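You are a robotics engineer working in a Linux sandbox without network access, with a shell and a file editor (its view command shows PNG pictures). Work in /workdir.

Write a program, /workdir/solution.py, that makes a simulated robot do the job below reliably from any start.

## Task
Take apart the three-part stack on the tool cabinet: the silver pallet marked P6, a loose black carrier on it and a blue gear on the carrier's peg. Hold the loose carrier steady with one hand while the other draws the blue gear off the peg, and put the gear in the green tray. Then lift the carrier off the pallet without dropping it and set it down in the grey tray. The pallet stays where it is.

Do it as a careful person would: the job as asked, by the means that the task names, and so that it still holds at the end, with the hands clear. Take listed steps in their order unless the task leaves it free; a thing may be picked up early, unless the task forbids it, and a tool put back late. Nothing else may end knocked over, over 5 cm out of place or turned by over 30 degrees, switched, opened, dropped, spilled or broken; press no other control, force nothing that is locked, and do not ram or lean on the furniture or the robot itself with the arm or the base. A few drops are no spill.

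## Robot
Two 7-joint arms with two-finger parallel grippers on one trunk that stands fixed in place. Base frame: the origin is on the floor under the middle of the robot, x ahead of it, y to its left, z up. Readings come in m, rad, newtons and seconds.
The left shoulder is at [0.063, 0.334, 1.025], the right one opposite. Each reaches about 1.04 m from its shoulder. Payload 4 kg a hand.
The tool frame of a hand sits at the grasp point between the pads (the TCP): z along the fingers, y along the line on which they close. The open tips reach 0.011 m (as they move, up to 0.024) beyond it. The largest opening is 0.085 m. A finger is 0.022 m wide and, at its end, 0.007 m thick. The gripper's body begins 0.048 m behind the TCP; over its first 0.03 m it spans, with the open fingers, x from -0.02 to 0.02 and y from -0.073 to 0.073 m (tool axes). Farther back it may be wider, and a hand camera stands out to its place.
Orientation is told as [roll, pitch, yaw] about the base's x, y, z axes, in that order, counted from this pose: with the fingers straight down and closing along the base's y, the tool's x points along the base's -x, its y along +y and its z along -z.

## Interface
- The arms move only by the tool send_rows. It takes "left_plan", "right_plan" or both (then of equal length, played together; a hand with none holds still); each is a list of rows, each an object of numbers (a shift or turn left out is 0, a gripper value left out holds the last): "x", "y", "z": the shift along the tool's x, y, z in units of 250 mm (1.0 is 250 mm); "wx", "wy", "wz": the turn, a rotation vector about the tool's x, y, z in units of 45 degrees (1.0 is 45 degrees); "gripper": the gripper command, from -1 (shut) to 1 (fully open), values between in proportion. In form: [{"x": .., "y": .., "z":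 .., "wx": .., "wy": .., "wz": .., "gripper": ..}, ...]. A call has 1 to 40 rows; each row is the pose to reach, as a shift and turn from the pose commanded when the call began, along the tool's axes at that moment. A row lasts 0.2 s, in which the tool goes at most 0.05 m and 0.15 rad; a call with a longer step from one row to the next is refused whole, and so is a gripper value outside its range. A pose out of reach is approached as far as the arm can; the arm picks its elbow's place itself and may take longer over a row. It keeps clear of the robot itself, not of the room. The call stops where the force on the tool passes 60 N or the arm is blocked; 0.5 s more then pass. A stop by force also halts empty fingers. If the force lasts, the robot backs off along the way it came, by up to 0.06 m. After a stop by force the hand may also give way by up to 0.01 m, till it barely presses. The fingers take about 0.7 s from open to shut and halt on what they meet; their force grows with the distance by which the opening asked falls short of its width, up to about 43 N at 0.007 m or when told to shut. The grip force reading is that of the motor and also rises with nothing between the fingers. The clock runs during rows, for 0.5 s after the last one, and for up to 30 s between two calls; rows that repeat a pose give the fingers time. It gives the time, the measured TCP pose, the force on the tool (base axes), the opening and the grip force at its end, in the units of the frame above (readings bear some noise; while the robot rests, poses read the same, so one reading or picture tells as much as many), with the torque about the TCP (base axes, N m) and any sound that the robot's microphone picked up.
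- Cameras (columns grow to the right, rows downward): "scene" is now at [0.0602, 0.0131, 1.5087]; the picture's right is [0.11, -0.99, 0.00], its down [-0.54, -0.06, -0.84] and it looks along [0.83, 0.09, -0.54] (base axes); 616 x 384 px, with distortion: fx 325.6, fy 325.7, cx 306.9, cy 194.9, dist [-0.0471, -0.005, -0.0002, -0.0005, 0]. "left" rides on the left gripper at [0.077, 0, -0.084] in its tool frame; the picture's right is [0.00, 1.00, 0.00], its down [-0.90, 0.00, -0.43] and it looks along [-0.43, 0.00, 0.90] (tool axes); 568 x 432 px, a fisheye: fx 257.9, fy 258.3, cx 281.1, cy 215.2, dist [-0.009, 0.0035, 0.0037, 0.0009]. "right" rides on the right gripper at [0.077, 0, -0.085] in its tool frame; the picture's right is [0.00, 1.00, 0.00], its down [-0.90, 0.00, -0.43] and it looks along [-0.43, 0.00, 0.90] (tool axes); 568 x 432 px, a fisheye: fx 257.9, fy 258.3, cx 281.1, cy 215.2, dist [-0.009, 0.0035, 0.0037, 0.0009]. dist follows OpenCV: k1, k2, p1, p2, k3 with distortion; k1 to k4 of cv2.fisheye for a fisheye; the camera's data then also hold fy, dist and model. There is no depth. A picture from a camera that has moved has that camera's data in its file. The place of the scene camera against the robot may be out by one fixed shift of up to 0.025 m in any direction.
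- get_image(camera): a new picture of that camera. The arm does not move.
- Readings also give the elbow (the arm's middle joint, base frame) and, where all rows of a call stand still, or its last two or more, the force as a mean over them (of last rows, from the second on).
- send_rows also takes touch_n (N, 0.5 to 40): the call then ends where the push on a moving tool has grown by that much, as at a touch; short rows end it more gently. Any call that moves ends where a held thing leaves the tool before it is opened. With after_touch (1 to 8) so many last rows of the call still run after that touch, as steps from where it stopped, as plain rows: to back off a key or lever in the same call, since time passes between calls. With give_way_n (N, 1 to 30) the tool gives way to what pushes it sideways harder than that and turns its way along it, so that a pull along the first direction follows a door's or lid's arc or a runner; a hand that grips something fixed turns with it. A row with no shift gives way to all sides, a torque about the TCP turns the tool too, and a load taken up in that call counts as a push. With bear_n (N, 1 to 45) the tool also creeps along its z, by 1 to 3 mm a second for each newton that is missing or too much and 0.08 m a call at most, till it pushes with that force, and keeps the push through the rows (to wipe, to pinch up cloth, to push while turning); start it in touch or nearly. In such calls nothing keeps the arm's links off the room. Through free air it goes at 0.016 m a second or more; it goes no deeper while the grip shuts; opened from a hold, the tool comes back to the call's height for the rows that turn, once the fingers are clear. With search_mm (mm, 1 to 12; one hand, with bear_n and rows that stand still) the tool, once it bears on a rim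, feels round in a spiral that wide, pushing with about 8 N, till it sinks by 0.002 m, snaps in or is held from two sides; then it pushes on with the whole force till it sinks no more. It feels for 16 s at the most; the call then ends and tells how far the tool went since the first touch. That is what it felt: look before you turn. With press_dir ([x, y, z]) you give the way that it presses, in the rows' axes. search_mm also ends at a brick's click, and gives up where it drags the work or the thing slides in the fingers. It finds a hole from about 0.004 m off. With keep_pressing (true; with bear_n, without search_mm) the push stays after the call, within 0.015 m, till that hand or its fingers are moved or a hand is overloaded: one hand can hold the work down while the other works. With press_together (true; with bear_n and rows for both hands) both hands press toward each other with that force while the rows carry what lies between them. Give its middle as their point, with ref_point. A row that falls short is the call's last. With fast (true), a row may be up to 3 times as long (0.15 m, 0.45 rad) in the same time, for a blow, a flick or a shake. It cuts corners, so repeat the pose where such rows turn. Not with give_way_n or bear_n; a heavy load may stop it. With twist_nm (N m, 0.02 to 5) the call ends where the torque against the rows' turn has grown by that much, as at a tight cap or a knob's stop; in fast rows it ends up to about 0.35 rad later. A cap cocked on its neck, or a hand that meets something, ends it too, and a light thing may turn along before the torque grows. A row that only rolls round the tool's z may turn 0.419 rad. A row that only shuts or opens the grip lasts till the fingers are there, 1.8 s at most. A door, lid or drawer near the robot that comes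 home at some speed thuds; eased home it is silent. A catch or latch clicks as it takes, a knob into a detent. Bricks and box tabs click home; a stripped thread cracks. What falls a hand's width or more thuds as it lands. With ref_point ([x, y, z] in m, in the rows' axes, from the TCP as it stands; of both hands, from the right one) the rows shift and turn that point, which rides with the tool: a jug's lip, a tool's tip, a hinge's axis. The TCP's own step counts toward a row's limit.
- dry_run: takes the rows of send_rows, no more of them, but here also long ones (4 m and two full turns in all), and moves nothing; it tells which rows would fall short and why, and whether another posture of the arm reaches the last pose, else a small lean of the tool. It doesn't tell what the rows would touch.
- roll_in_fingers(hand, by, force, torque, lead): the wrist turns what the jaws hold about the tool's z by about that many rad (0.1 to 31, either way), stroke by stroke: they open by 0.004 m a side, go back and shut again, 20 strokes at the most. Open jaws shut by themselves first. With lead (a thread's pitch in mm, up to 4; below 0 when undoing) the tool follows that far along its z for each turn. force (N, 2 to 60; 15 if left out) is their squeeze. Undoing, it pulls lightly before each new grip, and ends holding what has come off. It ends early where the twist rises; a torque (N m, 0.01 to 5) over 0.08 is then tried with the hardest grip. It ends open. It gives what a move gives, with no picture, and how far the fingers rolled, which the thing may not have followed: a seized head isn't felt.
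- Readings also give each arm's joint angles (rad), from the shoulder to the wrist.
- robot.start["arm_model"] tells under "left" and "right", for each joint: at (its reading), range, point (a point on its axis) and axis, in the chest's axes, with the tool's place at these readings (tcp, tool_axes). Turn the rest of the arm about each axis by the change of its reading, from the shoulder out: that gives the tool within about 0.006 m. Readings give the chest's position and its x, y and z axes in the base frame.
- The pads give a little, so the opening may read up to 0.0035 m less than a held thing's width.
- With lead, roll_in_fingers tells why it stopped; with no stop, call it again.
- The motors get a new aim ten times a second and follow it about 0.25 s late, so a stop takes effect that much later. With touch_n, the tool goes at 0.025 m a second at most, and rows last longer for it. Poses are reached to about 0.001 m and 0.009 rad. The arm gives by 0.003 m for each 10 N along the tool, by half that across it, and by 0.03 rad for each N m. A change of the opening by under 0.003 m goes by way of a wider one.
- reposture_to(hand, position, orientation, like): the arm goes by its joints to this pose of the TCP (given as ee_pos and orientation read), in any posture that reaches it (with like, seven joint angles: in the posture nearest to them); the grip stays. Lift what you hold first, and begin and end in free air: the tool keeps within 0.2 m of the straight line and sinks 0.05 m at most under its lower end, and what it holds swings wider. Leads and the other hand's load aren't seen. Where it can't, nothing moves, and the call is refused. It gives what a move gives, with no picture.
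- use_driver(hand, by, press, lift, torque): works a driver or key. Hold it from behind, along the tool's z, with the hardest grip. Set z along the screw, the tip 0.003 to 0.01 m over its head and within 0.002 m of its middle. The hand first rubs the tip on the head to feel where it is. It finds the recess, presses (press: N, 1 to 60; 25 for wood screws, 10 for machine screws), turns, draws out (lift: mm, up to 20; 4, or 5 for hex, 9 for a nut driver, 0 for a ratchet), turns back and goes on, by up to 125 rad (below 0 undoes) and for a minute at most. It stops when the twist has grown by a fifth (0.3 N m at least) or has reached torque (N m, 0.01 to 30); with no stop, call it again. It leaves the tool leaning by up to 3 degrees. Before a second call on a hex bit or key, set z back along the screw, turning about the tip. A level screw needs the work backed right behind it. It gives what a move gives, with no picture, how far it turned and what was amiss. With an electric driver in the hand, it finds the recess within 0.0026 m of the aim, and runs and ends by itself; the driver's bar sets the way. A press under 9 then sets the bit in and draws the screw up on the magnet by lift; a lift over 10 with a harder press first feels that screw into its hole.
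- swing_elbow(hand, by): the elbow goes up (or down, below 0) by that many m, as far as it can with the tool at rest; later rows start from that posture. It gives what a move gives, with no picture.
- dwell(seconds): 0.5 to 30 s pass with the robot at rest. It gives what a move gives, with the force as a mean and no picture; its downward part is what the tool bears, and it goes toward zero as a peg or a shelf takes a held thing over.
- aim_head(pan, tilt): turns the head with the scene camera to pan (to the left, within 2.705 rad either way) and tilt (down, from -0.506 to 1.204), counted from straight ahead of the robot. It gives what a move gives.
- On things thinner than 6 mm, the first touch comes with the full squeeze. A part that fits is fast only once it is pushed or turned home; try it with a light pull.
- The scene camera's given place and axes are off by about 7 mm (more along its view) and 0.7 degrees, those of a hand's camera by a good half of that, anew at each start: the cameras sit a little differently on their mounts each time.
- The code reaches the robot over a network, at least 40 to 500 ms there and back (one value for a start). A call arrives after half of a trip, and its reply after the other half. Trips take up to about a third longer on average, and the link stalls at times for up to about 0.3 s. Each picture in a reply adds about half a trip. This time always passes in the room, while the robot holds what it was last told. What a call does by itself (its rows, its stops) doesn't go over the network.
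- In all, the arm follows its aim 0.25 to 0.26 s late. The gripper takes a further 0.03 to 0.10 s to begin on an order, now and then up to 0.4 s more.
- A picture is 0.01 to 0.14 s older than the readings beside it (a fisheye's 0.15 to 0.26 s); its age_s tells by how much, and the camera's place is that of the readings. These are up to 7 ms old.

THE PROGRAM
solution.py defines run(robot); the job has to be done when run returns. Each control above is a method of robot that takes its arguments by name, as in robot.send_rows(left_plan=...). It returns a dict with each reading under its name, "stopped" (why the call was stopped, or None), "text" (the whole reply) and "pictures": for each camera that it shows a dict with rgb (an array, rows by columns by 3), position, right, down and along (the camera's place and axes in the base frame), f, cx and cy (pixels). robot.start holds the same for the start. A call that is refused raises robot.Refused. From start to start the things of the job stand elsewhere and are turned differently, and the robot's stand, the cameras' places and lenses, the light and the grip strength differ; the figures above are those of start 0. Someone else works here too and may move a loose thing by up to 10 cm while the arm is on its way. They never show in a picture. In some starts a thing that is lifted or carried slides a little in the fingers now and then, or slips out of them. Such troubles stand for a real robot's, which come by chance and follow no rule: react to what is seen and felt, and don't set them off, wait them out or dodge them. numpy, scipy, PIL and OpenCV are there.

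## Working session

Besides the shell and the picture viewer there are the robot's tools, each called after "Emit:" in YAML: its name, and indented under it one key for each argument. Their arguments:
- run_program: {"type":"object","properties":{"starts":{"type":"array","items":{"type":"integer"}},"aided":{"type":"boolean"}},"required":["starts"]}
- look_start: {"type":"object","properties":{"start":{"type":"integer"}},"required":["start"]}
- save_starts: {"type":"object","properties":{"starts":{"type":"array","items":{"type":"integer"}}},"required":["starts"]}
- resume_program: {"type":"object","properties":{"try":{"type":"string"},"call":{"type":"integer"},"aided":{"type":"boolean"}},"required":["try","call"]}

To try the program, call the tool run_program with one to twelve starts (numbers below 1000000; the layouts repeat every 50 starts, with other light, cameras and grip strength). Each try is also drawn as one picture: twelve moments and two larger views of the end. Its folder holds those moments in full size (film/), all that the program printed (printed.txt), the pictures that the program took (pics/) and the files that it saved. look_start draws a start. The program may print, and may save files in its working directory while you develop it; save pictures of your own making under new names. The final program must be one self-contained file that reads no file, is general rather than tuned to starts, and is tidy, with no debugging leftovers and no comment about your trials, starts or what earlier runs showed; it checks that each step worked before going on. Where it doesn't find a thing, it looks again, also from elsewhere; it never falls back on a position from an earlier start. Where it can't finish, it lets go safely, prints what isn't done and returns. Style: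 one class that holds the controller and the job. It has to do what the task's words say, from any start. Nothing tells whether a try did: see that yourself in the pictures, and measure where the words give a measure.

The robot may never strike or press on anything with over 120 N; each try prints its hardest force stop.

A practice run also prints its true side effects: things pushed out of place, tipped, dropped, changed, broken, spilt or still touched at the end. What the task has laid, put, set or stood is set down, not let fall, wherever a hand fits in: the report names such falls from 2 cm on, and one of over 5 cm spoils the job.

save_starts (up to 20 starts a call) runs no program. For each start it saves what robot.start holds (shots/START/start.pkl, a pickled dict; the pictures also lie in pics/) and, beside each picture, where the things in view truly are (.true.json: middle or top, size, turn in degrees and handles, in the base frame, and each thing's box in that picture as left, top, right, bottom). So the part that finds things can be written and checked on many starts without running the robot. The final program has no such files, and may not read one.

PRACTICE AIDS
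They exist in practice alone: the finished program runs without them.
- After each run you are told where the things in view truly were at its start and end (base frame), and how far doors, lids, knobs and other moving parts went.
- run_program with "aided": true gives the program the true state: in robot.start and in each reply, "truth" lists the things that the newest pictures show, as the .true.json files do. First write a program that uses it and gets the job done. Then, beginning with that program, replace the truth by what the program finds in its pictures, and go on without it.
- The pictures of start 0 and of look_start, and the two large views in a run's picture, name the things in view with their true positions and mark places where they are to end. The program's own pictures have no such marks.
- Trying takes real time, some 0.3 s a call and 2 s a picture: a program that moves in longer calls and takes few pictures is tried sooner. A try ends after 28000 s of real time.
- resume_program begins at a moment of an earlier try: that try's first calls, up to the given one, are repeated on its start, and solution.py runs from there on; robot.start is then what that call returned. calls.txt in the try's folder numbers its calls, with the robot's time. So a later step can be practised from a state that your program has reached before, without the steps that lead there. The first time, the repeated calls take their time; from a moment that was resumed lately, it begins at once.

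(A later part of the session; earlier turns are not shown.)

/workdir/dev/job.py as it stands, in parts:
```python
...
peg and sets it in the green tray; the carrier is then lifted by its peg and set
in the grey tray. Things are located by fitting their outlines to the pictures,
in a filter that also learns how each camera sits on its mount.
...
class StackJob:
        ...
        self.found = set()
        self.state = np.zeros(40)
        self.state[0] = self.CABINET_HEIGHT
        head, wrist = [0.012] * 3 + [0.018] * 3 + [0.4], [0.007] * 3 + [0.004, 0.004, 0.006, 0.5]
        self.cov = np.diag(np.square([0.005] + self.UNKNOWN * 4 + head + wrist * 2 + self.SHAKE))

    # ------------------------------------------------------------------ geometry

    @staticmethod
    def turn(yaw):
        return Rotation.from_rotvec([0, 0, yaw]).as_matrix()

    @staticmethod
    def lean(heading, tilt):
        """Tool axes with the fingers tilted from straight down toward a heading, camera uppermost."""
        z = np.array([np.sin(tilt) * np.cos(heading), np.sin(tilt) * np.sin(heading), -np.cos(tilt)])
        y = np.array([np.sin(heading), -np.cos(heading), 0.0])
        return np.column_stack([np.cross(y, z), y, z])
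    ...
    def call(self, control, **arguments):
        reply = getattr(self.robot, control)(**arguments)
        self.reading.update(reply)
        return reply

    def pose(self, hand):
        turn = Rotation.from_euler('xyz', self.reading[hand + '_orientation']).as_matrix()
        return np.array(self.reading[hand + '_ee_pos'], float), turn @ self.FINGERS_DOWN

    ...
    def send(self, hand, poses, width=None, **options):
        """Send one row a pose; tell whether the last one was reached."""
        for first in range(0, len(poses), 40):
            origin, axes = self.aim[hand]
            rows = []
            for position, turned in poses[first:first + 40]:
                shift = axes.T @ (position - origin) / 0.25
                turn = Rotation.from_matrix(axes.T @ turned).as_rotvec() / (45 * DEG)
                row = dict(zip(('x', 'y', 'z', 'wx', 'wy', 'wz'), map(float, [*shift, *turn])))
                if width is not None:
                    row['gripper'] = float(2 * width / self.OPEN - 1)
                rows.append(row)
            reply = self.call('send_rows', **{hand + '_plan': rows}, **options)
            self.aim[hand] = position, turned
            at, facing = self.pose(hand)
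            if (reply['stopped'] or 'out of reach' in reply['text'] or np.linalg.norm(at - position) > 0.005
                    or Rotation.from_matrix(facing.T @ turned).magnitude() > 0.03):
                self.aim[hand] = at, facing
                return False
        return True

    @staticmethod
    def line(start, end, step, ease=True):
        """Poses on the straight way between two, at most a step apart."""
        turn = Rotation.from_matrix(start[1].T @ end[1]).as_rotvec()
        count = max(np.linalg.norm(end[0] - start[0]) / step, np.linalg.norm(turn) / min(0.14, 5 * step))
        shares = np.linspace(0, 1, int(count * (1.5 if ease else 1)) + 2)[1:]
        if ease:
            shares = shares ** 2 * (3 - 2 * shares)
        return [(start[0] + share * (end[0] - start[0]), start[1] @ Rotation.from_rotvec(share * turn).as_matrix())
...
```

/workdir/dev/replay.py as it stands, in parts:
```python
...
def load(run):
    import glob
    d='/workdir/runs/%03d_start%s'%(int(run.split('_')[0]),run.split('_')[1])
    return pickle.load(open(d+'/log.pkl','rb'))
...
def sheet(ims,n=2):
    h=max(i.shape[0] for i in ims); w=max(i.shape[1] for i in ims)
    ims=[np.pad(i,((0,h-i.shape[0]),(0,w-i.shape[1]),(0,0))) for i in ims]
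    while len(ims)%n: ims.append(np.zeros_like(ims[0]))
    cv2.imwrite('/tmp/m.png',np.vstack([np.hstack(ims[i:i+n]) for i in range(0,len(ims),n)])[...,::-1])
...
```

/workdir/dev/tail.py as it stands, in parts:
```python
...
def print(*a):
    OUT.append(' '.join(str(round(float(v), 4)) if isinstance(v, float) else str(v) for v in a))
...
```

```bash
cd /workdir && cat > dev/inhand.py <<'E'
import sys,glob,pickle,numpy as np
from scipy.spatial.transform import Rotation as R
np.set_printoptions(suppress=True,precision=1,linewidth=200)
F=np.diag([-1.,1,-1])
for d in sorted(sum([glob.glob('/workdir/runs/%03d_start*'%int(a)) for a in sys.argv[1:]],[])):
    log,ev=pickle.load(open(d+'/log.pkl','rb')); r={}; out=[]
    held={e[1]:e[3] for e in ev if e[0]=='snap'}
    for i,(n,k,rep) in enumerate(log):
        if not isinstance(rep,dict): continue
        r.update(rep)
        if n!='get_image' or i not in held: continue
        for hand,name in(('left','12-tooth trial gear'),('right','gear carrier')):
            parts=held[i][hand]
            if parts is None: continue
            for t in rep.get('truth',[]):
                if t['name']==name:
                    A=R.from_euler('xyz',r[hand+'_orientation']).as_matrix()@F
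                    P=np.vstack(parts)@A.T+r[hand+'_ee_pos']; c=(P.min(0)+P.max(0))/2
                    out.append(f"{i}{hand[0]} {(np.array(t['centre'])-c)*1e3} t{t['tilt']} w{r[hand+'_width']} fz{r[hand+'_force'][2]}")
    print(d[-11:],' | '.join(out))
E
python3 dev/inhand.py 8 10 | cut -c1-250
```

```text
/008_start0 37l [ 0.6 -0.4 -0.2] t0 w0.0668 fz0.3 | 40l [-0.  -0.2 -0.6] t0 w0.0668 fz-0.9 | 65r [-0.5  0.4  0.9] t0 w0.0181 fz0.1 | 68r [-0.4  0.3  1.4] t0 w0.0181 fz-0.2
/008_start2 37l [-0.2 -0.1  0.9] t4 w0.067 fz0.2 | 40l [-0.2  0.1  1.1] t0 w0.067 fz-0.7 | 65r [0.2 0.6 7.3] t12 w0.018 fz0.0 | 68r [ 0.2 -0.2  6.9] t12 w0.018 fz-0.6
008_start21 37l [-0.2  0.5  2.6] t0 w0.067 fz-0.9 | 40l [-0.2  0.5  2.7] t0 w0.067 fz-0.8 | 65r [ 0.1 -0.1  3.7] t4 w0.0178 fz0.1 | 68r [-0.  -0.1  3.5] t4 w0.0178 fz-0.1
008_start22 37l [ 0.3 -0.5  0.3] t4 w0.0669 fz-0.6 | 40l [ 0.9 -0.7  0.5] t4 w0.0669 fz-0.5 | 65r [1.2 0.5 4.4] t8 w0.0177 fz0.1 | 68r [1.2 0.5 4.3] t8 w0.0177 fz-0.8
008_start27 39l [-0.7 -1.   1.4] t0 w0.0668 fz-1.0 | 42l [-1.3 -1.4  1.6] t0 w0.0668 fz-0.7 | 67r [-0.1  0.5  1.8] t0 w0.0182 fz-1.1 | 70r [-0.1 -0.5  1.7] t0 w0.0182 fz-1.0
/008_start4 37l [-0.  -0.1  1. ] t8 w0.0667 fz0.2 | 40l [ 0.3 -0.2  1.1] t8 w0.0667 fz-0.7 | 65r [1.  0.  4.4] t8 w0.0178 fz0.1 | 68r [ 1.2 -0.1  4.9] t8 w0.0178 fz-0.1
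/010_start1 37l [ 1.3 -0.7  1.1] t1 w0.0667 fz0.1 | 40l [ 1.3 -0.7  1.1] t1 w0.0667 fz-0.6 | 65r [1.2 0.4 1.3] t0 w0.0178 fz-0.5 | 68r [1.2 0.4 1.2] t0 w0.0178 fz-0.3
010_start10 37l [-0.  -0.1 -1.5] t0 w0.0667 fz-0.1 | 40l [-0.2 -0.  -1.2] t0 w0.0667 fz-0.9 | 65r [ 0.6 -0.6 -0.6] t0 w0.0174 fz0.0 | 68r [ 0.6 -0.6 -0.4] t0 w0.0174 fz-1.2
010_start11 37l [ 0.7 -0.   0.5] t0 w0.0667 fz-0.1 | 40l [ 0.7 -0.   0.5] t0 w0.0667 fz-0.7 | 65r [ 0.8 -0.2 -0.1] t0 w0.0181 fz0.0 | 68r [ 0.8 -0.2 -0.1] t0 w0.0181 fz-0.1
010_start12 37l [0.3 0.2 0.3] t3 w0.0667 fz-0.5 | 40l [0.3 0.2 0.4] t3 w0.0667 fz-1.0 | 65r [-0.8  0.2  1.3] t4 w0.0181 fz-0.1 | 68r [-0.8  0.2  1.4] t4 w0.0181 fz0.3
010_start13 37l [ 0.1  0.4 -0.5] t0 w0.0668 fz-0.2 | 40l [ 0.1  0.4 -0.5] t0 w0.0668 fz0.2 | 65r [ 1.6 -0.4 -0.3] t0 w0.0177 fz0.1 | 68r [ 1.5 -0.2  0.1] t0 w0.0177 fz-0.3
010_start21 37l [ 0.8 -0.4  0.4] t1 w0.0668 fz-0.2 | 40l [ 0.8 -0.4  0.4] t1 w0.0668 fz0.2 | 65r [-1.2 -0.5  0.6] t0 w0.0182 fz0.0 | 68r [-0.9 -0.7  0.5] t0 w0.0182 fz0.2
/010_start3 37l [ 0.3  0.5 -0.8] t0 w0.0668 fz0.0 | 40l [ 0.2  0.4 -0.3] t0 w0.0668 fz-0.1
/010_start5 37l [ 0.5  0.2 -0.8] t0 w0.067 fz-0.1 | 40l [ 0.4  0.  -0.8] t0 w0.067 fz-0.4 | 41l [ 0.4  0.  -0.8] t0 w0.067 fz-0.4 | 66r [-0.9  0.1 -0.4] t0 w0.018 fz-0.2 | 69r [-0.9  0.1 -0.3] t0 w0.018 fz0.5
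/010_start6 37l [ 0.9 -1.5 -0.4] t0 w0.0671 fz0.2 | 40l [ 0.9 -1.5 -0.5] t0 w0.0671 fz-0.6 | 65r [-0.4  0.4 -2. ] t0 w0.018 fz-0.7 | 68r [-0.4  0.4 -2. ] t0 w0.018 fz-0.6
/010_start7 37l [-0.4 -0.7 -1.2] t0 w0.0669 fz-0.7 | 40l [-0.4 -0.6 -1.2] t0 w0.0669 fz-0.5 | 65r [-0.   0.4  1.8] t5 w0.018 fz-0.1 | 68r [-0.   0.4  1.9] t5 w0.018 fz-0.1
/010_start8 37l [-1.4  1.3 -1. ] t6 w0.0669 fz-0.4 | 40l [-1.4  1.3 -1. ] t6 w0.0669 fz-0.3 | 65r [-0.1  0.1  2.1] t6 w0.018 fz0.1 | 68r [-0.2 -0.   2.2] t6 w0.018 fz0.4
/010_start9 37l [ 0.9 -0.5 -0.5] t0 w0.0667 fz-0.4 | 40l [ 1.  -0.7 -0.2] t0 w0.0667 fz-1.9 | 65r [0.3 0.1 0.3] t0 w0.0181 fz0.1 | 68r [0.3 0.1 0.2] t0 w0.0181 fz-0.4
```

```bash
cd /workdir && python3 - <<'E'
s=open('dev/job.py').read()
old=s[s.index("            self.aim[hand] = position, turned\n"):s.index("    @staticmethod\n    def line(")]
new='''            self.aim[hand] = position, turned
            if reply['stopped'] or 'out of reach' in reply['text'] or not self.settle(hand):
                self.aim[hand] = self.pose(hand)
                return False
        return True

    def settle(self, hand):
        """Wait till a hand is where it was sent; tell whether it got there."""
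        for _ in range(4):
            (at, facing), (position, axes) = self.pose(hand), self.aim[hand]
            if np.linalg.norm(at - position) < 0.004 and Rotation.from_matrix(facing.T @ axes).magnitude() < 0.025:
                return True
            self.call('dwell', seconds=0.5)
        return False

'''
s=s.replace(old,new)
open('dev/job.py','w').write(s)
E
cat dev/job.py dev/tail.py > solution.py
```

```text
(no output)
```

Emit:
run_program:
  starts: [114,215,316,417,518,619,720,823,924,1025,1126,1228]

```text
start 114: the program ran to its end; ended at 159 s after 76 calls; force stops 0; side effects: none; picture: runs/011_start114/film.png
truly, at the start (base frame, m): gear carrier middle [0.765, 0.0, 1.01], turned 0.0 degrees; 12-tooth trial gear middle [0.765, 0.0, 1.02], turned 0.0 degrees; good tray top [0.75, 0.206, 0.964], turned 11.0 degrees
truly, at the end (base frame, m): gear carrier middle [0.817, -0.157, 0.976], turned -13.0 degrees; 12-tooth trial gear middle [0.763, 0.194, 0.982], turned 3.0 degrees; good tray top [0.75, 0.206, 0.964], turned 11.0 degrees; regrind tray top [0.817, -0.164, 0.964], turned 87.0 degrees; passed-parts tray middle [0.75, 0.206, 0.995], turned 11.0 degrees; regrind tray middle [0.817, -0.164, 0.995], turned 87.0 degrees
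truly, parts that move: top tool cabinet drawer slides from 0 (shut) to 375 (open) mm: 0 at the start, 0 to 0 on the way, 0 at the end; second tool cabinet drawer slides from 0 (shut) to 375 (open) mm: 0 at the start, 0 to 0 on the way, 0 at the end; third tool cabinet drawer slides from 0 (shut) to 375 (open) mm: 0 at the start, 0 to 0 on the way, 0 at the end

start 215: the program ran to its end; ended at 137 s after 76 calls; force stops 0; side effects: none; picture: runs/011_start215/film.png
truly, at the start (base frame, m): gear carrier middle [0.765, 0.0, 1.01], turned 0.0 degrees; 12-tooth trial gear middle [0.765, 0.0, 1.02], turned 0.0 degrees; good tray top [0.739, 0.206, 0.964], turned 157.0 degrees
truly, at the end (base frame, m): gear carrier middle [0.882, -0.172, 0.976], turned -15.0 degrees; 12-tooth trial gear middle [0.753, 0.216, 0.982], turned 78.0 degrees; good tray top [0.739, 0.206, 0.964], turned 157.0 degrees; regrind tray top [0.892, -0.183, 0.964], turned 85.0 degrees; passed-parts tray middle [0.739, 0.206, 0.995], turned 157.0 degrees
truly, parts that move: top tool cabinet drawer slides from 0 (shut) to 375 (open) mm: 0 at the start, 0 to 0 on the way, 0 at the end; second tool cabinet drawer slides from 0 (shut) to 375 (open) mm: 0 at the start, 0 to 0 on the way, 0 at the end; third tool cabinet drawer slides from 0 (shut) to 375 (open) mm: 0 at the start, 0 to 0 on the way, 0 at the end

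start 316: the program ran to its end; ended at 136 s after 76 calls; force stops 0; side effects: none; picture: runs/011_start316/film.png
truly, at the start (base frame, m): gear carrier middle [0.744, 0.0, 1.01], turned 0.0 degrees; 12-tooth trial gear middle [0.744, 0.0, 1.02], turned 0.0 degrees; passed-parts tray middle [0.727, 0.213, 0.995], turned 85.0 degrees; conveyor pallet middle [0.744, 0.0, 0.989], turned 0.0 degrees
truly, at the end (base frame, m): gear carrier middle [0.816, -0.239, 0.976], turned -69.0 degrees; 12-tooth trial gear middle [0.73, 0.212, 0.982], turned 38.0 degrees; good tray top [0.727, 0.213, 0.964], turned 85.0 degrees; regrind tray top [0.825, -0.213, 0.964], turned 160.0 degrees; passed-parts tray middle [0.727, 0.213, 0.995], turned 85.0 degrees; regrind tray middle [0.825, -0.213, 0.995], turned 160.0 degrees
truly, parts that move: top tool cabinet drawer slides from 0 (shut) to 375 (open) mm: 0 at the start, 0 to 0 on the way, 0 at the end; second tool cabinet drawer slides from 0 (shut) to 375 (open) mm: 0 at the start, 0 to 0 on the way, 0 at the end; third tool cabinet drawer slides from 0 (shut) to 375 (open) mm: 0 at the start, 0 to 0 on the way, 0 at the end

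start 417: the program ran to its end; ended at 140 s after 76 calls; force stops 0; side effects: none; picture: runs/011_start417/film.png
truly, at the start (base frame, m): gear carrier middle [0.8, -0.018, 1.01], turned 0.0 degrees; 12-tooth trial gear middle [0.8, -0.018, 1.02], turned 0.0 degrees; good tray top [0.805, 0.184, 0.964], turned 2.0 degrees
truly, at the end (base frame, m): gear carrier middle [0.751, -0.248, 0.976], turned -3.0 degrees; 12-tooth trial gear middle [0.817, 0.168, 0.982], turned -15.0 degrees; good tray top [0.805, 0.184, 0.964], turned 2.0 degrees; regrind tray top [0.748, -0.244, 0.964], turned -62.0 degrees; regrind tray middle [0.748, -0.244, 0.995], turned -62.0 degrees; passed-parts tray middle [0.805, 0.184, 0.995], turned 2.0 degrees
truly, parts that move: top tool cabinet drawer slides from 0 (shut) to 375 (open) mm: 0 at the start, 0 to 0 on the way, 0 at the end; second tool cabinet drawer slides from 0 (shut) to 375 (open) mm: 0 at the start, 0 to 0 on the way, 0 at the end; third tool cabinet drawer slides from 0 (shut) to 375 (open) mm: 0 at the start, 0 to 0 on the way, 0 at the end

start 518: the program ran to its end; ended at 159 s after 76 calls; force stops 0; side effects: none; picture: runs/011_start518/film.png
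truly, at the start (base frame, m): gear carrier middle [0.725, -0.05, 1.01], turned 0.0 degrees; 12-tooth trial gear middle [0.725, -0.05, 1.02], turned 0.0 degrees; good tray top [0.822, 0.205, 0.964], turned -177.0 degrees; conveyor pallet middle [0.725, -0.05, 0.989], turned 0.0 degrees
truly, at the end (base frame, m): gear carrier middle [0.899, -0.255, 0.976], turned -19.0 degrees; 12-tooth trial gear middle [0.821, 0.19, 0.982], turned -5.0 degrees; good tray top [0.822, 0.205, 0.964], turned -177.0 degrees; regrind tray top [0.908, -0.273, 0.964], turned 70.0 degrees; passed-parts tray middle [0.822, 0.205, 0.995], turned -177.0 degrees; conveyor pallet middle [0.725, -0.05, 0.989], turned 0.0 degrees
truly, parts that move: top tool cabinet drawer slides from 0 (shut) to 375 (open) mm: 0 at the start, 0 to 0 on the way, 0 at the end; second tool cabinet drawer slides from 0 (shut) to 375 (open) mm: 0 at the start, 0 to 0 on the way, 0 at the end; third tool cabinet drawer slides from 0 (shut) to 375 (open) mm: 0 at the start, 0 to 0 on the way, 0 at the end

start 619: the program ran to its end; ended at 147 s after 76 calls; force stops 0; side effects: none; picture: runs/011_start619/film.png
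truly, at the start (base frame, m): gear carrier middle [0.733, -0.05, 1.01], turned 0.0 degrees; 12-tooth trial gear middle [0.733, -0.05, 1.02], turned 0.0 degrees; good tray top [0.725, 0.147, 0.964], turned -22.0 degrees; regrind tray top [0.811, -0.272, 0.964], turned -116.0 degrees; passed-parts tray middle [0.725, 0.147, 0.995], turned -22.0 degrees
truly, at the end (base frame, m): gear carrier middle [0.814, -0.265, 0.976], turned -14.0 degrees; 12-tooth trial gear middle [0.741, 0.156, 0.982], turned 77.0 degrees; good tray top [0.725, 0.147, 0.964], turned -22.0 degrees; regrind tray top [0.811, -0.272, 0.964], turned -116.0 degrees; passed-parts tray middle [0.725, 0.147, 0.995], turned -22.0 degrees; regrind tray middle [0.811, -0.272, 0.995], turned -116.0 degrees
truly, parts that move: top tool cabinet drawer slides from 0 (shut) to 375 (open) mm: 0 at the start, 0 to 0 on the way, 0 at the end; second tool cabinet drawer slides from 0 (shut) to 375 (open) mm: 0 at the start, 0 to 0 on the way, 0 at the end; third tool cabinet drawer slides from 0 (shut) to 375 (open) mm: 0 at the start, 0 to 0 on the way, 0 at the end

start 720: the program ran to its end; ended at 160 s after 76 calls; force stops 0; side effects: none; picture: runs/011_start720/film.png
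truly, at the start (base frame, m): gear carrier middle [0.818, -0.05, 1.01], turned 0.0 degrees; 12-tooth trial gear middle [0.818, -0.05, 1.02], turned 0.0 degrees; good tray top [0.829, 0.148, 0.964], turned -32.0 degrees; regrind tray top [0.758, -0.265, 0.964], turned 86.0 degrees
truly, at the end (base frame, m): gear carrier middle [0.758, -0.257, 0.976], turned -14.0 degrees; 12-tooth trial gear middle [0.842, 0.159, 0.982], turned 75.0 degrees; good tray top [0.829, 0.148, 0.964], turned -32.0 degrees; regrind tray top [0.758, -0.265, 0.964], turned 86.0 degrees; regrind tray middle [0.758, -0.265, 0.995], turned 86.0 degrees; passed-parts tray middle [0.829, 0.148, 0.995], turned -32.0 degrees
truly, parts that move: top tool cabinet drawer slides from 0 (shut) to 375 (open) mm: 0 at the start, 0 to 0 on the way, 0 at the end; second tool cabinet drawer slides from 0 (shut) to 375 (open) mm: 0 at the start, 0 to 0 on the way, 0 at the end; third tool cabinet drawer slides from 0 (shut) to 375 (open) mm: 0 at the start, 0 to 0 on the way, 0 at the end

start 823: the program ran to its end; ended at 141 s after 76 calls; force stops 0; side effects: none; picture: runs/011_start823/film.png
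truly, at the start (base frame, m): gear carrier middle [0.729, 0.0, 1.01], turned 0.0 degrees; 12-tooth trial gear middle [0.729, 0.0, 1.02], turned 0.0 degrees; regrind tray middle [0.724, -0.204, 0.995], turned -40.0 degrees; passed-parts tray middle [0.729, 0.203, 0.995], turned 20.0 degrees; conveyor pallet middle [0.729, 0.0, 0.989], turned 0.0 degrees
truly, at the end (base frame, m): gear carrier middle [0.727, -0.206, 0.976], turned 12.0 degrees; 12-tooth trial gear middle [0.744, 0.195, 0.982], turned 10.0 degrees; good tray top [0.729, 0.203, 0.964], turned 20.0 degrees; regrind tray top [0.724, -0.204, 0.964], turned -40.0 degrees; regrind tray middle [0.724, -0.204, 0.995], turned -40.0 degrees; passed-parts tray middle [0.729, 0.203, 0.995], turned 20.0 degrees
truly, parts that move: top tool cabinet drawer slides from 0 (shut) to 375 (open) mm: 0 at the start, 0 to 0 on the way, 0 at the end; second tool cabinet drawer slides from 0 (shut) to 375 (open) mm: 0 at the start, 0 to 0 on the way, 0 at the end; third tool cabinet drawer slides from 0 (shut) to 375 (open) mm: 0 at the start, 0 to 0 on the way, 0 at the end

start 924: the program ran to its end; ended at 159 s after 79 calls; force stops 0; side effects: none; picture: runs/011_start924/film.png
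truly, at the start (base frame, m): gear carrier middle [0.8, -0.022, 1.01], turned 0.0 degrees; 12-tooth trial gear middle [0.8, -0.022, 1.02], turned 0.0 degrees
truly, at the end (base frame, m): gear carrier middle [0.879, -0.225, 0.976], turned -47.0 degrees; 12-tooth trial gear middle [0.851, 0.173, 0.982], turned 34.0 degrees; good tray top [0.834, 0.179, 0.964], turned -82.0 degrees; regrind tray top [0.879, -0.223, 0.964], turned 4.0 degrees; passed-parts tray middle [0.834, 0.179, 0.995], turned -82.0 degrees
truly, parts that move: top tool cabinet drawer slides from 0 (shut) to 375 (open) mm: 0 at the start, 0 to 0 on the way, 0 at the end; second tool cabinet drawer slides from 0 (shut) to 375 (open) mm: 0 at the start, 0 to 0 on the way, 0 at the end; third tool cabinet drawer slides from 0 (shut) to 375 (open) mm: 0 at the start, 0 to 0 on the way, 0 at the end
rrier_hand), self.OPEN)
    ~~~~~~~^^^^^^^^^^^^^^^^^^^^^^^^^^^^^^^^^^^^^^^^^^^^^^^^^^^^^^^^^^^^^^^^^^
  File "solution.py", line 205, in go
    raise self.Stuck(f'the {hand} hand did not get to {np.round(position, 3)}')
<run_path>.StackJob.Stuck: the right hand did not get to [ 0.513 -0.385  1.195]

start 1025: the program ran to its end; ended at 135 s after 76 calls; force stops 0; side effects: none; picture: runs/011_start1025/film.png
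truly, at the start (base frame, m): gear carrier middle [0.785, -0.05, 1.01], turned 0.0 degrees; 12-tooth trial gear middle [0.785, -0.05, 1.02], turned 0.0 degrees
truly, at the end (base frame, m): gear carrier middle [0.875, -0.299, 0.976], turned -19.0 degrees; 12-tooth trial gear middle [0.781, 0.143, 0.982], turned 3.0 degrees; good tray top [0.764, 0.153, 0.964], turned 20.0 degrees; regrind tray top [0.895, -0.3, 0.964], turned -91.0 degrees; passed-parts tray middle [0.764, 0.153, 0.995], turned 20.0 degrees; regrind tray middle [0.895, -0.3, 0.995], turned -91.0 degrees
truly, parts that move: top tool cabinet drawer slides from 0 (shut) to 375 (open) mm: 0 at the start, 0 to 0 on the way, 0 at the end; second tool cabinet drawer slides from 0 (shut) to 375 (open) mm: 0 at the start, 0 to 0 on the way, 0 at the end; third tool cabinet drawer slides from 0 (shut) to 375 (open) mm: 0 at the start, 0 to 0 on the way, 0 at the end

start 1126: the program ran to its end; ended at 136 s after 76 calls; force stops 0; side effects: none; picture: runs/011_start1126/film.png
truly, at the start (base frame, m): gear carrier middle [0.8, -0.028, 1.01], turned 0.0 degrees; 12-tooth trial gear middle [0.8, -0.028, 1.02], turned 0.0 degrees; good tray top [0.727, 0.183, 0.964], turned 162.0 degrees; passed-parts tray middle [0.727, 0.183, 0.995], turned 162.0 degrees
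truly, at the end (base frame, m): gear carrier middle [0.77, -0.251, 0.976], turned -12.0 degrees; 12-tooth trial gear middle [0.744, 0.196, 0.982], turned 88.0 degrees; good tray top [0.727, 0.183, 0.964], turned 162.0 degrees; regrind tray top [0.77, -0.258, 0.964], turned 90.0 degrees; regrind tray middle [0.77, -0.258, 0.995], turned 90.0 degrees; passed-parts tray middle [0.727, 0.183, 0.995], turned 162.0 degrees
truly, parts that move: top tool cabinet drawer slides from 0 (shut) to 375 (open) mm: 0 at the start, 0 to 0 on the way, 0 at the end; second tool cabinet drawer slides from 0 (shut) to 375 (open) mm: 0 at the start, 0 to 0 on the way, 0 at the end; third tool cabinet drawer slides from 0 (shut) to 375 (open) mm: 0 at the start, 0 to 0 on the way, 0 at the end

start 1228: the program ran to its end; ended at 146 s after 80 calls; force stops 0; side effects: none; picture: runs/011_start1228/film.png
truly, at the start (base frame, m): gear carrier middle [0.8, 0.033, 1.01], turned 0.0 degrees; 12-tooth trial gear middle [0.8, 0.033, 1.02], turned 0.0 degrees; good tray top [0.749, 0.216, 0.964], turned 178.0 degrees; regrind tray middle [0.674, -0.208, 0.995], turned 4.0 degrees
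truly, at the end (base frame, m): gear carrier middle [0.688, -0.21, 0.976], turned -71.0 degrees; 12-tooth trial gear middle [0.759, 0.199, 0.982], turned -14.0 degrees; good tray top [0.749, 0.216, 0.964], turned 178.0 degrees; regrind tray top [0.674, -0.208, 0.964], turned 4.0 degrees; regrind tray middle [0.674, -0.208, 0.995], turned 4.0 degrees; passed-parts tray middle [0.749, 0.216, 0.995], turned 178.0 degrees
truly, parts that move: top tool cabinet drawer slides from 0 (shut) to 375 (open) mm: 0 at the start, 0 to 0 on the way, 0 at the end; second tool cabinet drawer slides from 0 (shut) to 375 (open) mm: 0 at the start, 0 to 0 on the way, 0 at the end; third tool cabinet drawer slides from 0 (shut) to 375 (open) mm: 0 at the start, 0 to 0 on the way, 0 at the end
```

```bash
cd /workdir && python3 dev/summ.py 11 | cut -c1-520; python3 - <<'E'
import pickle,numpy as np
log,ev=pickle.load(open('/workdir/runs/011_start924/log.pkl','rb'))
for n,k,rep in log[-8:]:
    if n!='get_image': print(n,len(k.get('right_plan',[])),rep['clock'],[rep['right_'+a] for a in ('ee_pos','orientation','joint angles','elbow')])
E
cat runs/011_start924/printed.txt | head -5
```

```text
011_start1025 | tab touch 0.0045; gear pick 34.0; drop green -42.4246 34.0 room 0.0138 gap 0.0 tip 0.0 early 0.0; floor 0.0045; carrier pick 21.5945 26.0; drop grey 2.4645 26.0 room 0.012 gap 0.0 tip 0.0 early 0.0; floor 0.0054
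011_start1126 | tab touch 0.0032; gear pick 34.0; drop green 43.1824 34.0 room 0.0131 gap 0.0 tip 0.0 early 0.0; floor 0.0066; carrier pick 22.5353 30.0; drop grey 10.176 30.0 room 0.0128 gap 0.0 tip 0.0 early 0.0; floor 0.0046
011_start114 | tab touch 0.0043; gear pick 26.0; drop green -42.5949 26.0 room 0.0127 gap 0.0 tip 0.0 early 0.0; floor 0.0052; carrier pick 25.4555 26.0; drop grey 12.7532 26.0 room 0.0141 gap 0.0 tip 0.0 early 0.0; floor 0.0048
011_start1228 |   [12] NOT SEEN right grey; tab touch 0.0047; gear pick 30.0; drop green -57.8431 30.0 room 0.0126 gap 0.0 tip 0.0 early 0.0; floor 0.0057;   [54] NOT SEEN right grey; carrier pick 50.5112 34.0; drop grey -20.2747 34.0 room 0.0125 gap 0.0 tip 0.0 early 0.0; floor 0.0051
011_start215 | tab touch 0.0042; gear pick 26.0; drop green 33.2413 26.0 room 0.0141 gap 0.0 tip 0.0 early 0.0; floor 0.0047; carrier pick 25.5218 30.0; drop grey 10.411 30.0 room 0.0129 gap 0.0 tip 0.0 early 0.0; floor 0.0052
011_start316 | tab touch 0.0042; gear pick 26.0; drop green -6.44 26.0 room 0.0272 gap 0.0 tip 0.0 early 0.0; floor 0.0056; carrier pick 38.0814 22.0; drop grey -30.9522 22.0 room 0.012 gap 0.0 tip 0.0 early 0.0; floor 0.0055
011_start417 | tab touch 0.0046; gear pick 34.0; drop green -59.4873 34.0 room 0.0133 gap 0.0 tip 0.0 early 0.0; floor 0.0052; carrier pick 23.2618 30.0; drop grey 19.5494 30.0 room 0.0125 gap 0.0 tip 0.0 early 0.0; floor 0.0057
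011_start518 | tab touch 0.0045; gear pick 26.0; drop green -49.6594 26.0 room 0.0124 gap 0.0 tip 0.0 early 0.0; floor 0.0047; carrier pick 23.3549 30.0; drop grey 4.2638 30.0 room 0.0133 gap 0.0 tip 0.0 early 0.0; floor 0.0055
011_start619 | tab touch 0.0045; gear pick 26.0; drop green 32.1322 26.0 room 0.0127 gap 0.0 tip 0.0 early 0.0; floor 0.006; carrier pick 22.9226 22.0; drop grey 8.7438 22.0 room 0.0169 gap 0.0 tip 0.0 early 0.0; floor 0.0063
011_start720 | tab touch 0.0045; gear pick 38.0; drop green 30.2573 34.0 room 0.0138 gap 0.0 tip -4.0 early 0.0023; floor 0.0071; carrier pick 20.6149 30.0; drop grey 5.6852 30.0 room 0.0128 gap 0.0 tip 0.0 early 0.0; floor 0.006
011_start823 | tab touch 0.0041; gear pick 26.0; drop green -35.1555 26.0 room 0.0137 gap 0.0 tip 0.0 early 0.0; floor 0.0049; carrier pick 26.6792 22.0; drop grey 39.1672 22.0 room 0.0123 gap 0.0 tip 0.0 early 0.0; floor 0.0056
011_start924 | tab touch 0.0044; gear pick 34.0; drop green -11.3976 34.0 room 0.0174 gap 0.0 tip 0.0 early 0.0; floor 0.0041; carrier pick 34.9175 30.0; drop grey -12.2433 30.0 room 0.0137 gap 0.0 tip 0.0 early 0.0; floor 0.0057; Traceback (most recent call last):; <run_path>.StackJob.Stuck: the right hand did not get to [ 0.513 -0.385  1.195]; 
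send_rows 10 147.9 [[0.878, -0.2256, 1.0841], [0.004, 0.616, 2.927], [0.234, 1.021, 0.143, 0.251, 0.117, 1.306, -0.408], [0.4128, -0.2549, 1.2431]]
dwell 0 149.2 [[0.878, -0.2255, 1.0843], [0.004, 0.616, 2.927], [0.234, 1.019, 0.143, 0.251, 0.117, 1.306, -0.408], [0.4084, -0.2551, 1.2443]]
send_rows 15 153.6 [[0.5129, -0.3848, 1.1987], [0.005, 0.435, 3.138], [-0.094, 0.033, 0.075, 1.429, -0.07, 1.25, 0.171], [0.0705, -0.3379, 1.4463]]
dwell 0 154.8 [[0.5132, -0.3846, 1.1987], [0.005, 0.435, 3.138], [-0.094, 0.033, 0.075, 1.428, -0.07, 1.251, 0.171], [0.0705, -0.3379, 1.4463]]
dwell 0 156.1 [[0.5132, -0.3846, 1.1987], [0.005, 0.435, 3.138], [-0.094, 0.033, 0.075, 1.428, -0.07, 1.251, 0.171], [0.0705, -0.3379, 1.4463]]
dwell 0 157.4 [[0.5132, -0.3846, 1.1987], [0.005, 0.435, 3.138], [-0.094, 0.033, 0.075, 1.428, -0.07, 1.251, 0.171], [0.0705, -0.3379, 1.4463]]
dwell 0 158.8 [[0.5132, -0.3846, 1.1987], [0.005, 0.435, 3.138], [-0.094, 0.033, 0.075, 1.428, -0.07, 1.251, 0.171], [0.0705, -0.3379, 1.4463]]
rrier_hand), self.OPEN)
    ~~~~~~~^^^^^^^^^^^^^^^^^^^^^^^^^^^^^^^^^^^^^^^^^^^^^^^^^^^^^^^^^^^^^^^^^^
  File "solution.py", line 205, in go
    raise self.Stuck(f'the {hand} hand did not get to {np.round(position, 3)}')
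<run_path>.StackJob.Stuck: the right hand did not get to [ 0.513 -0.385  1.195]
```

```bash
cd /workdir && python3 - <<'E'
import sys,glob; sys.path.insert(0,'dev')
from replay import *
ims=[]
for run,idx in (('8_0',26),('8_4',29),('11_215',26),('11_316',46),('11_619',29),('11_823',54),('10_7',26),('10_13',46),('11_518',6),('11_1126',6),('10_6',9),('10_11',26)):
    log,ev=load(run)
    while log[idx][0]!='get_image': idx+=1
    rgb=list(log[idx][2]['pictures'].values())[0]['rgb']
    r,g,b=cv2.split(cv2.GaussianBlur(rgb.astype(np.float32),(0,0),0.7))
    lit=(r+g+b>120)&(np.maximum(np.maximum(r,g),b)<245)
    kb,kg=np.median((r/(b+1))[lit]),np.median((r/(g+1))[lit])
    B,G=b*kb,g*kg
    s=(B-r)/(B+r+20)
    out=rgb.copy(); out[(s>0.05)&(B>G)]=(255,255,0); out[(s>0.09)&(B>G)]=(255,128,0); out[(s>0.15)&(B>G)]=(255,0,0)
    c=lambda im: cv2.resize(im[20:330,130:440] if im.shape[0]>400 else im[120:330,200:410],(310,310))
    im=np.hstack([c(rgb),c(out)]); cv2.putText(im,f'{run}:{idx} {kb:.2f} {kg:.2f}',(5,20),0,0.6,(0,255,255),2); ims.append(im)
sheet(ims,3)
E
```

```text
(no output)
```

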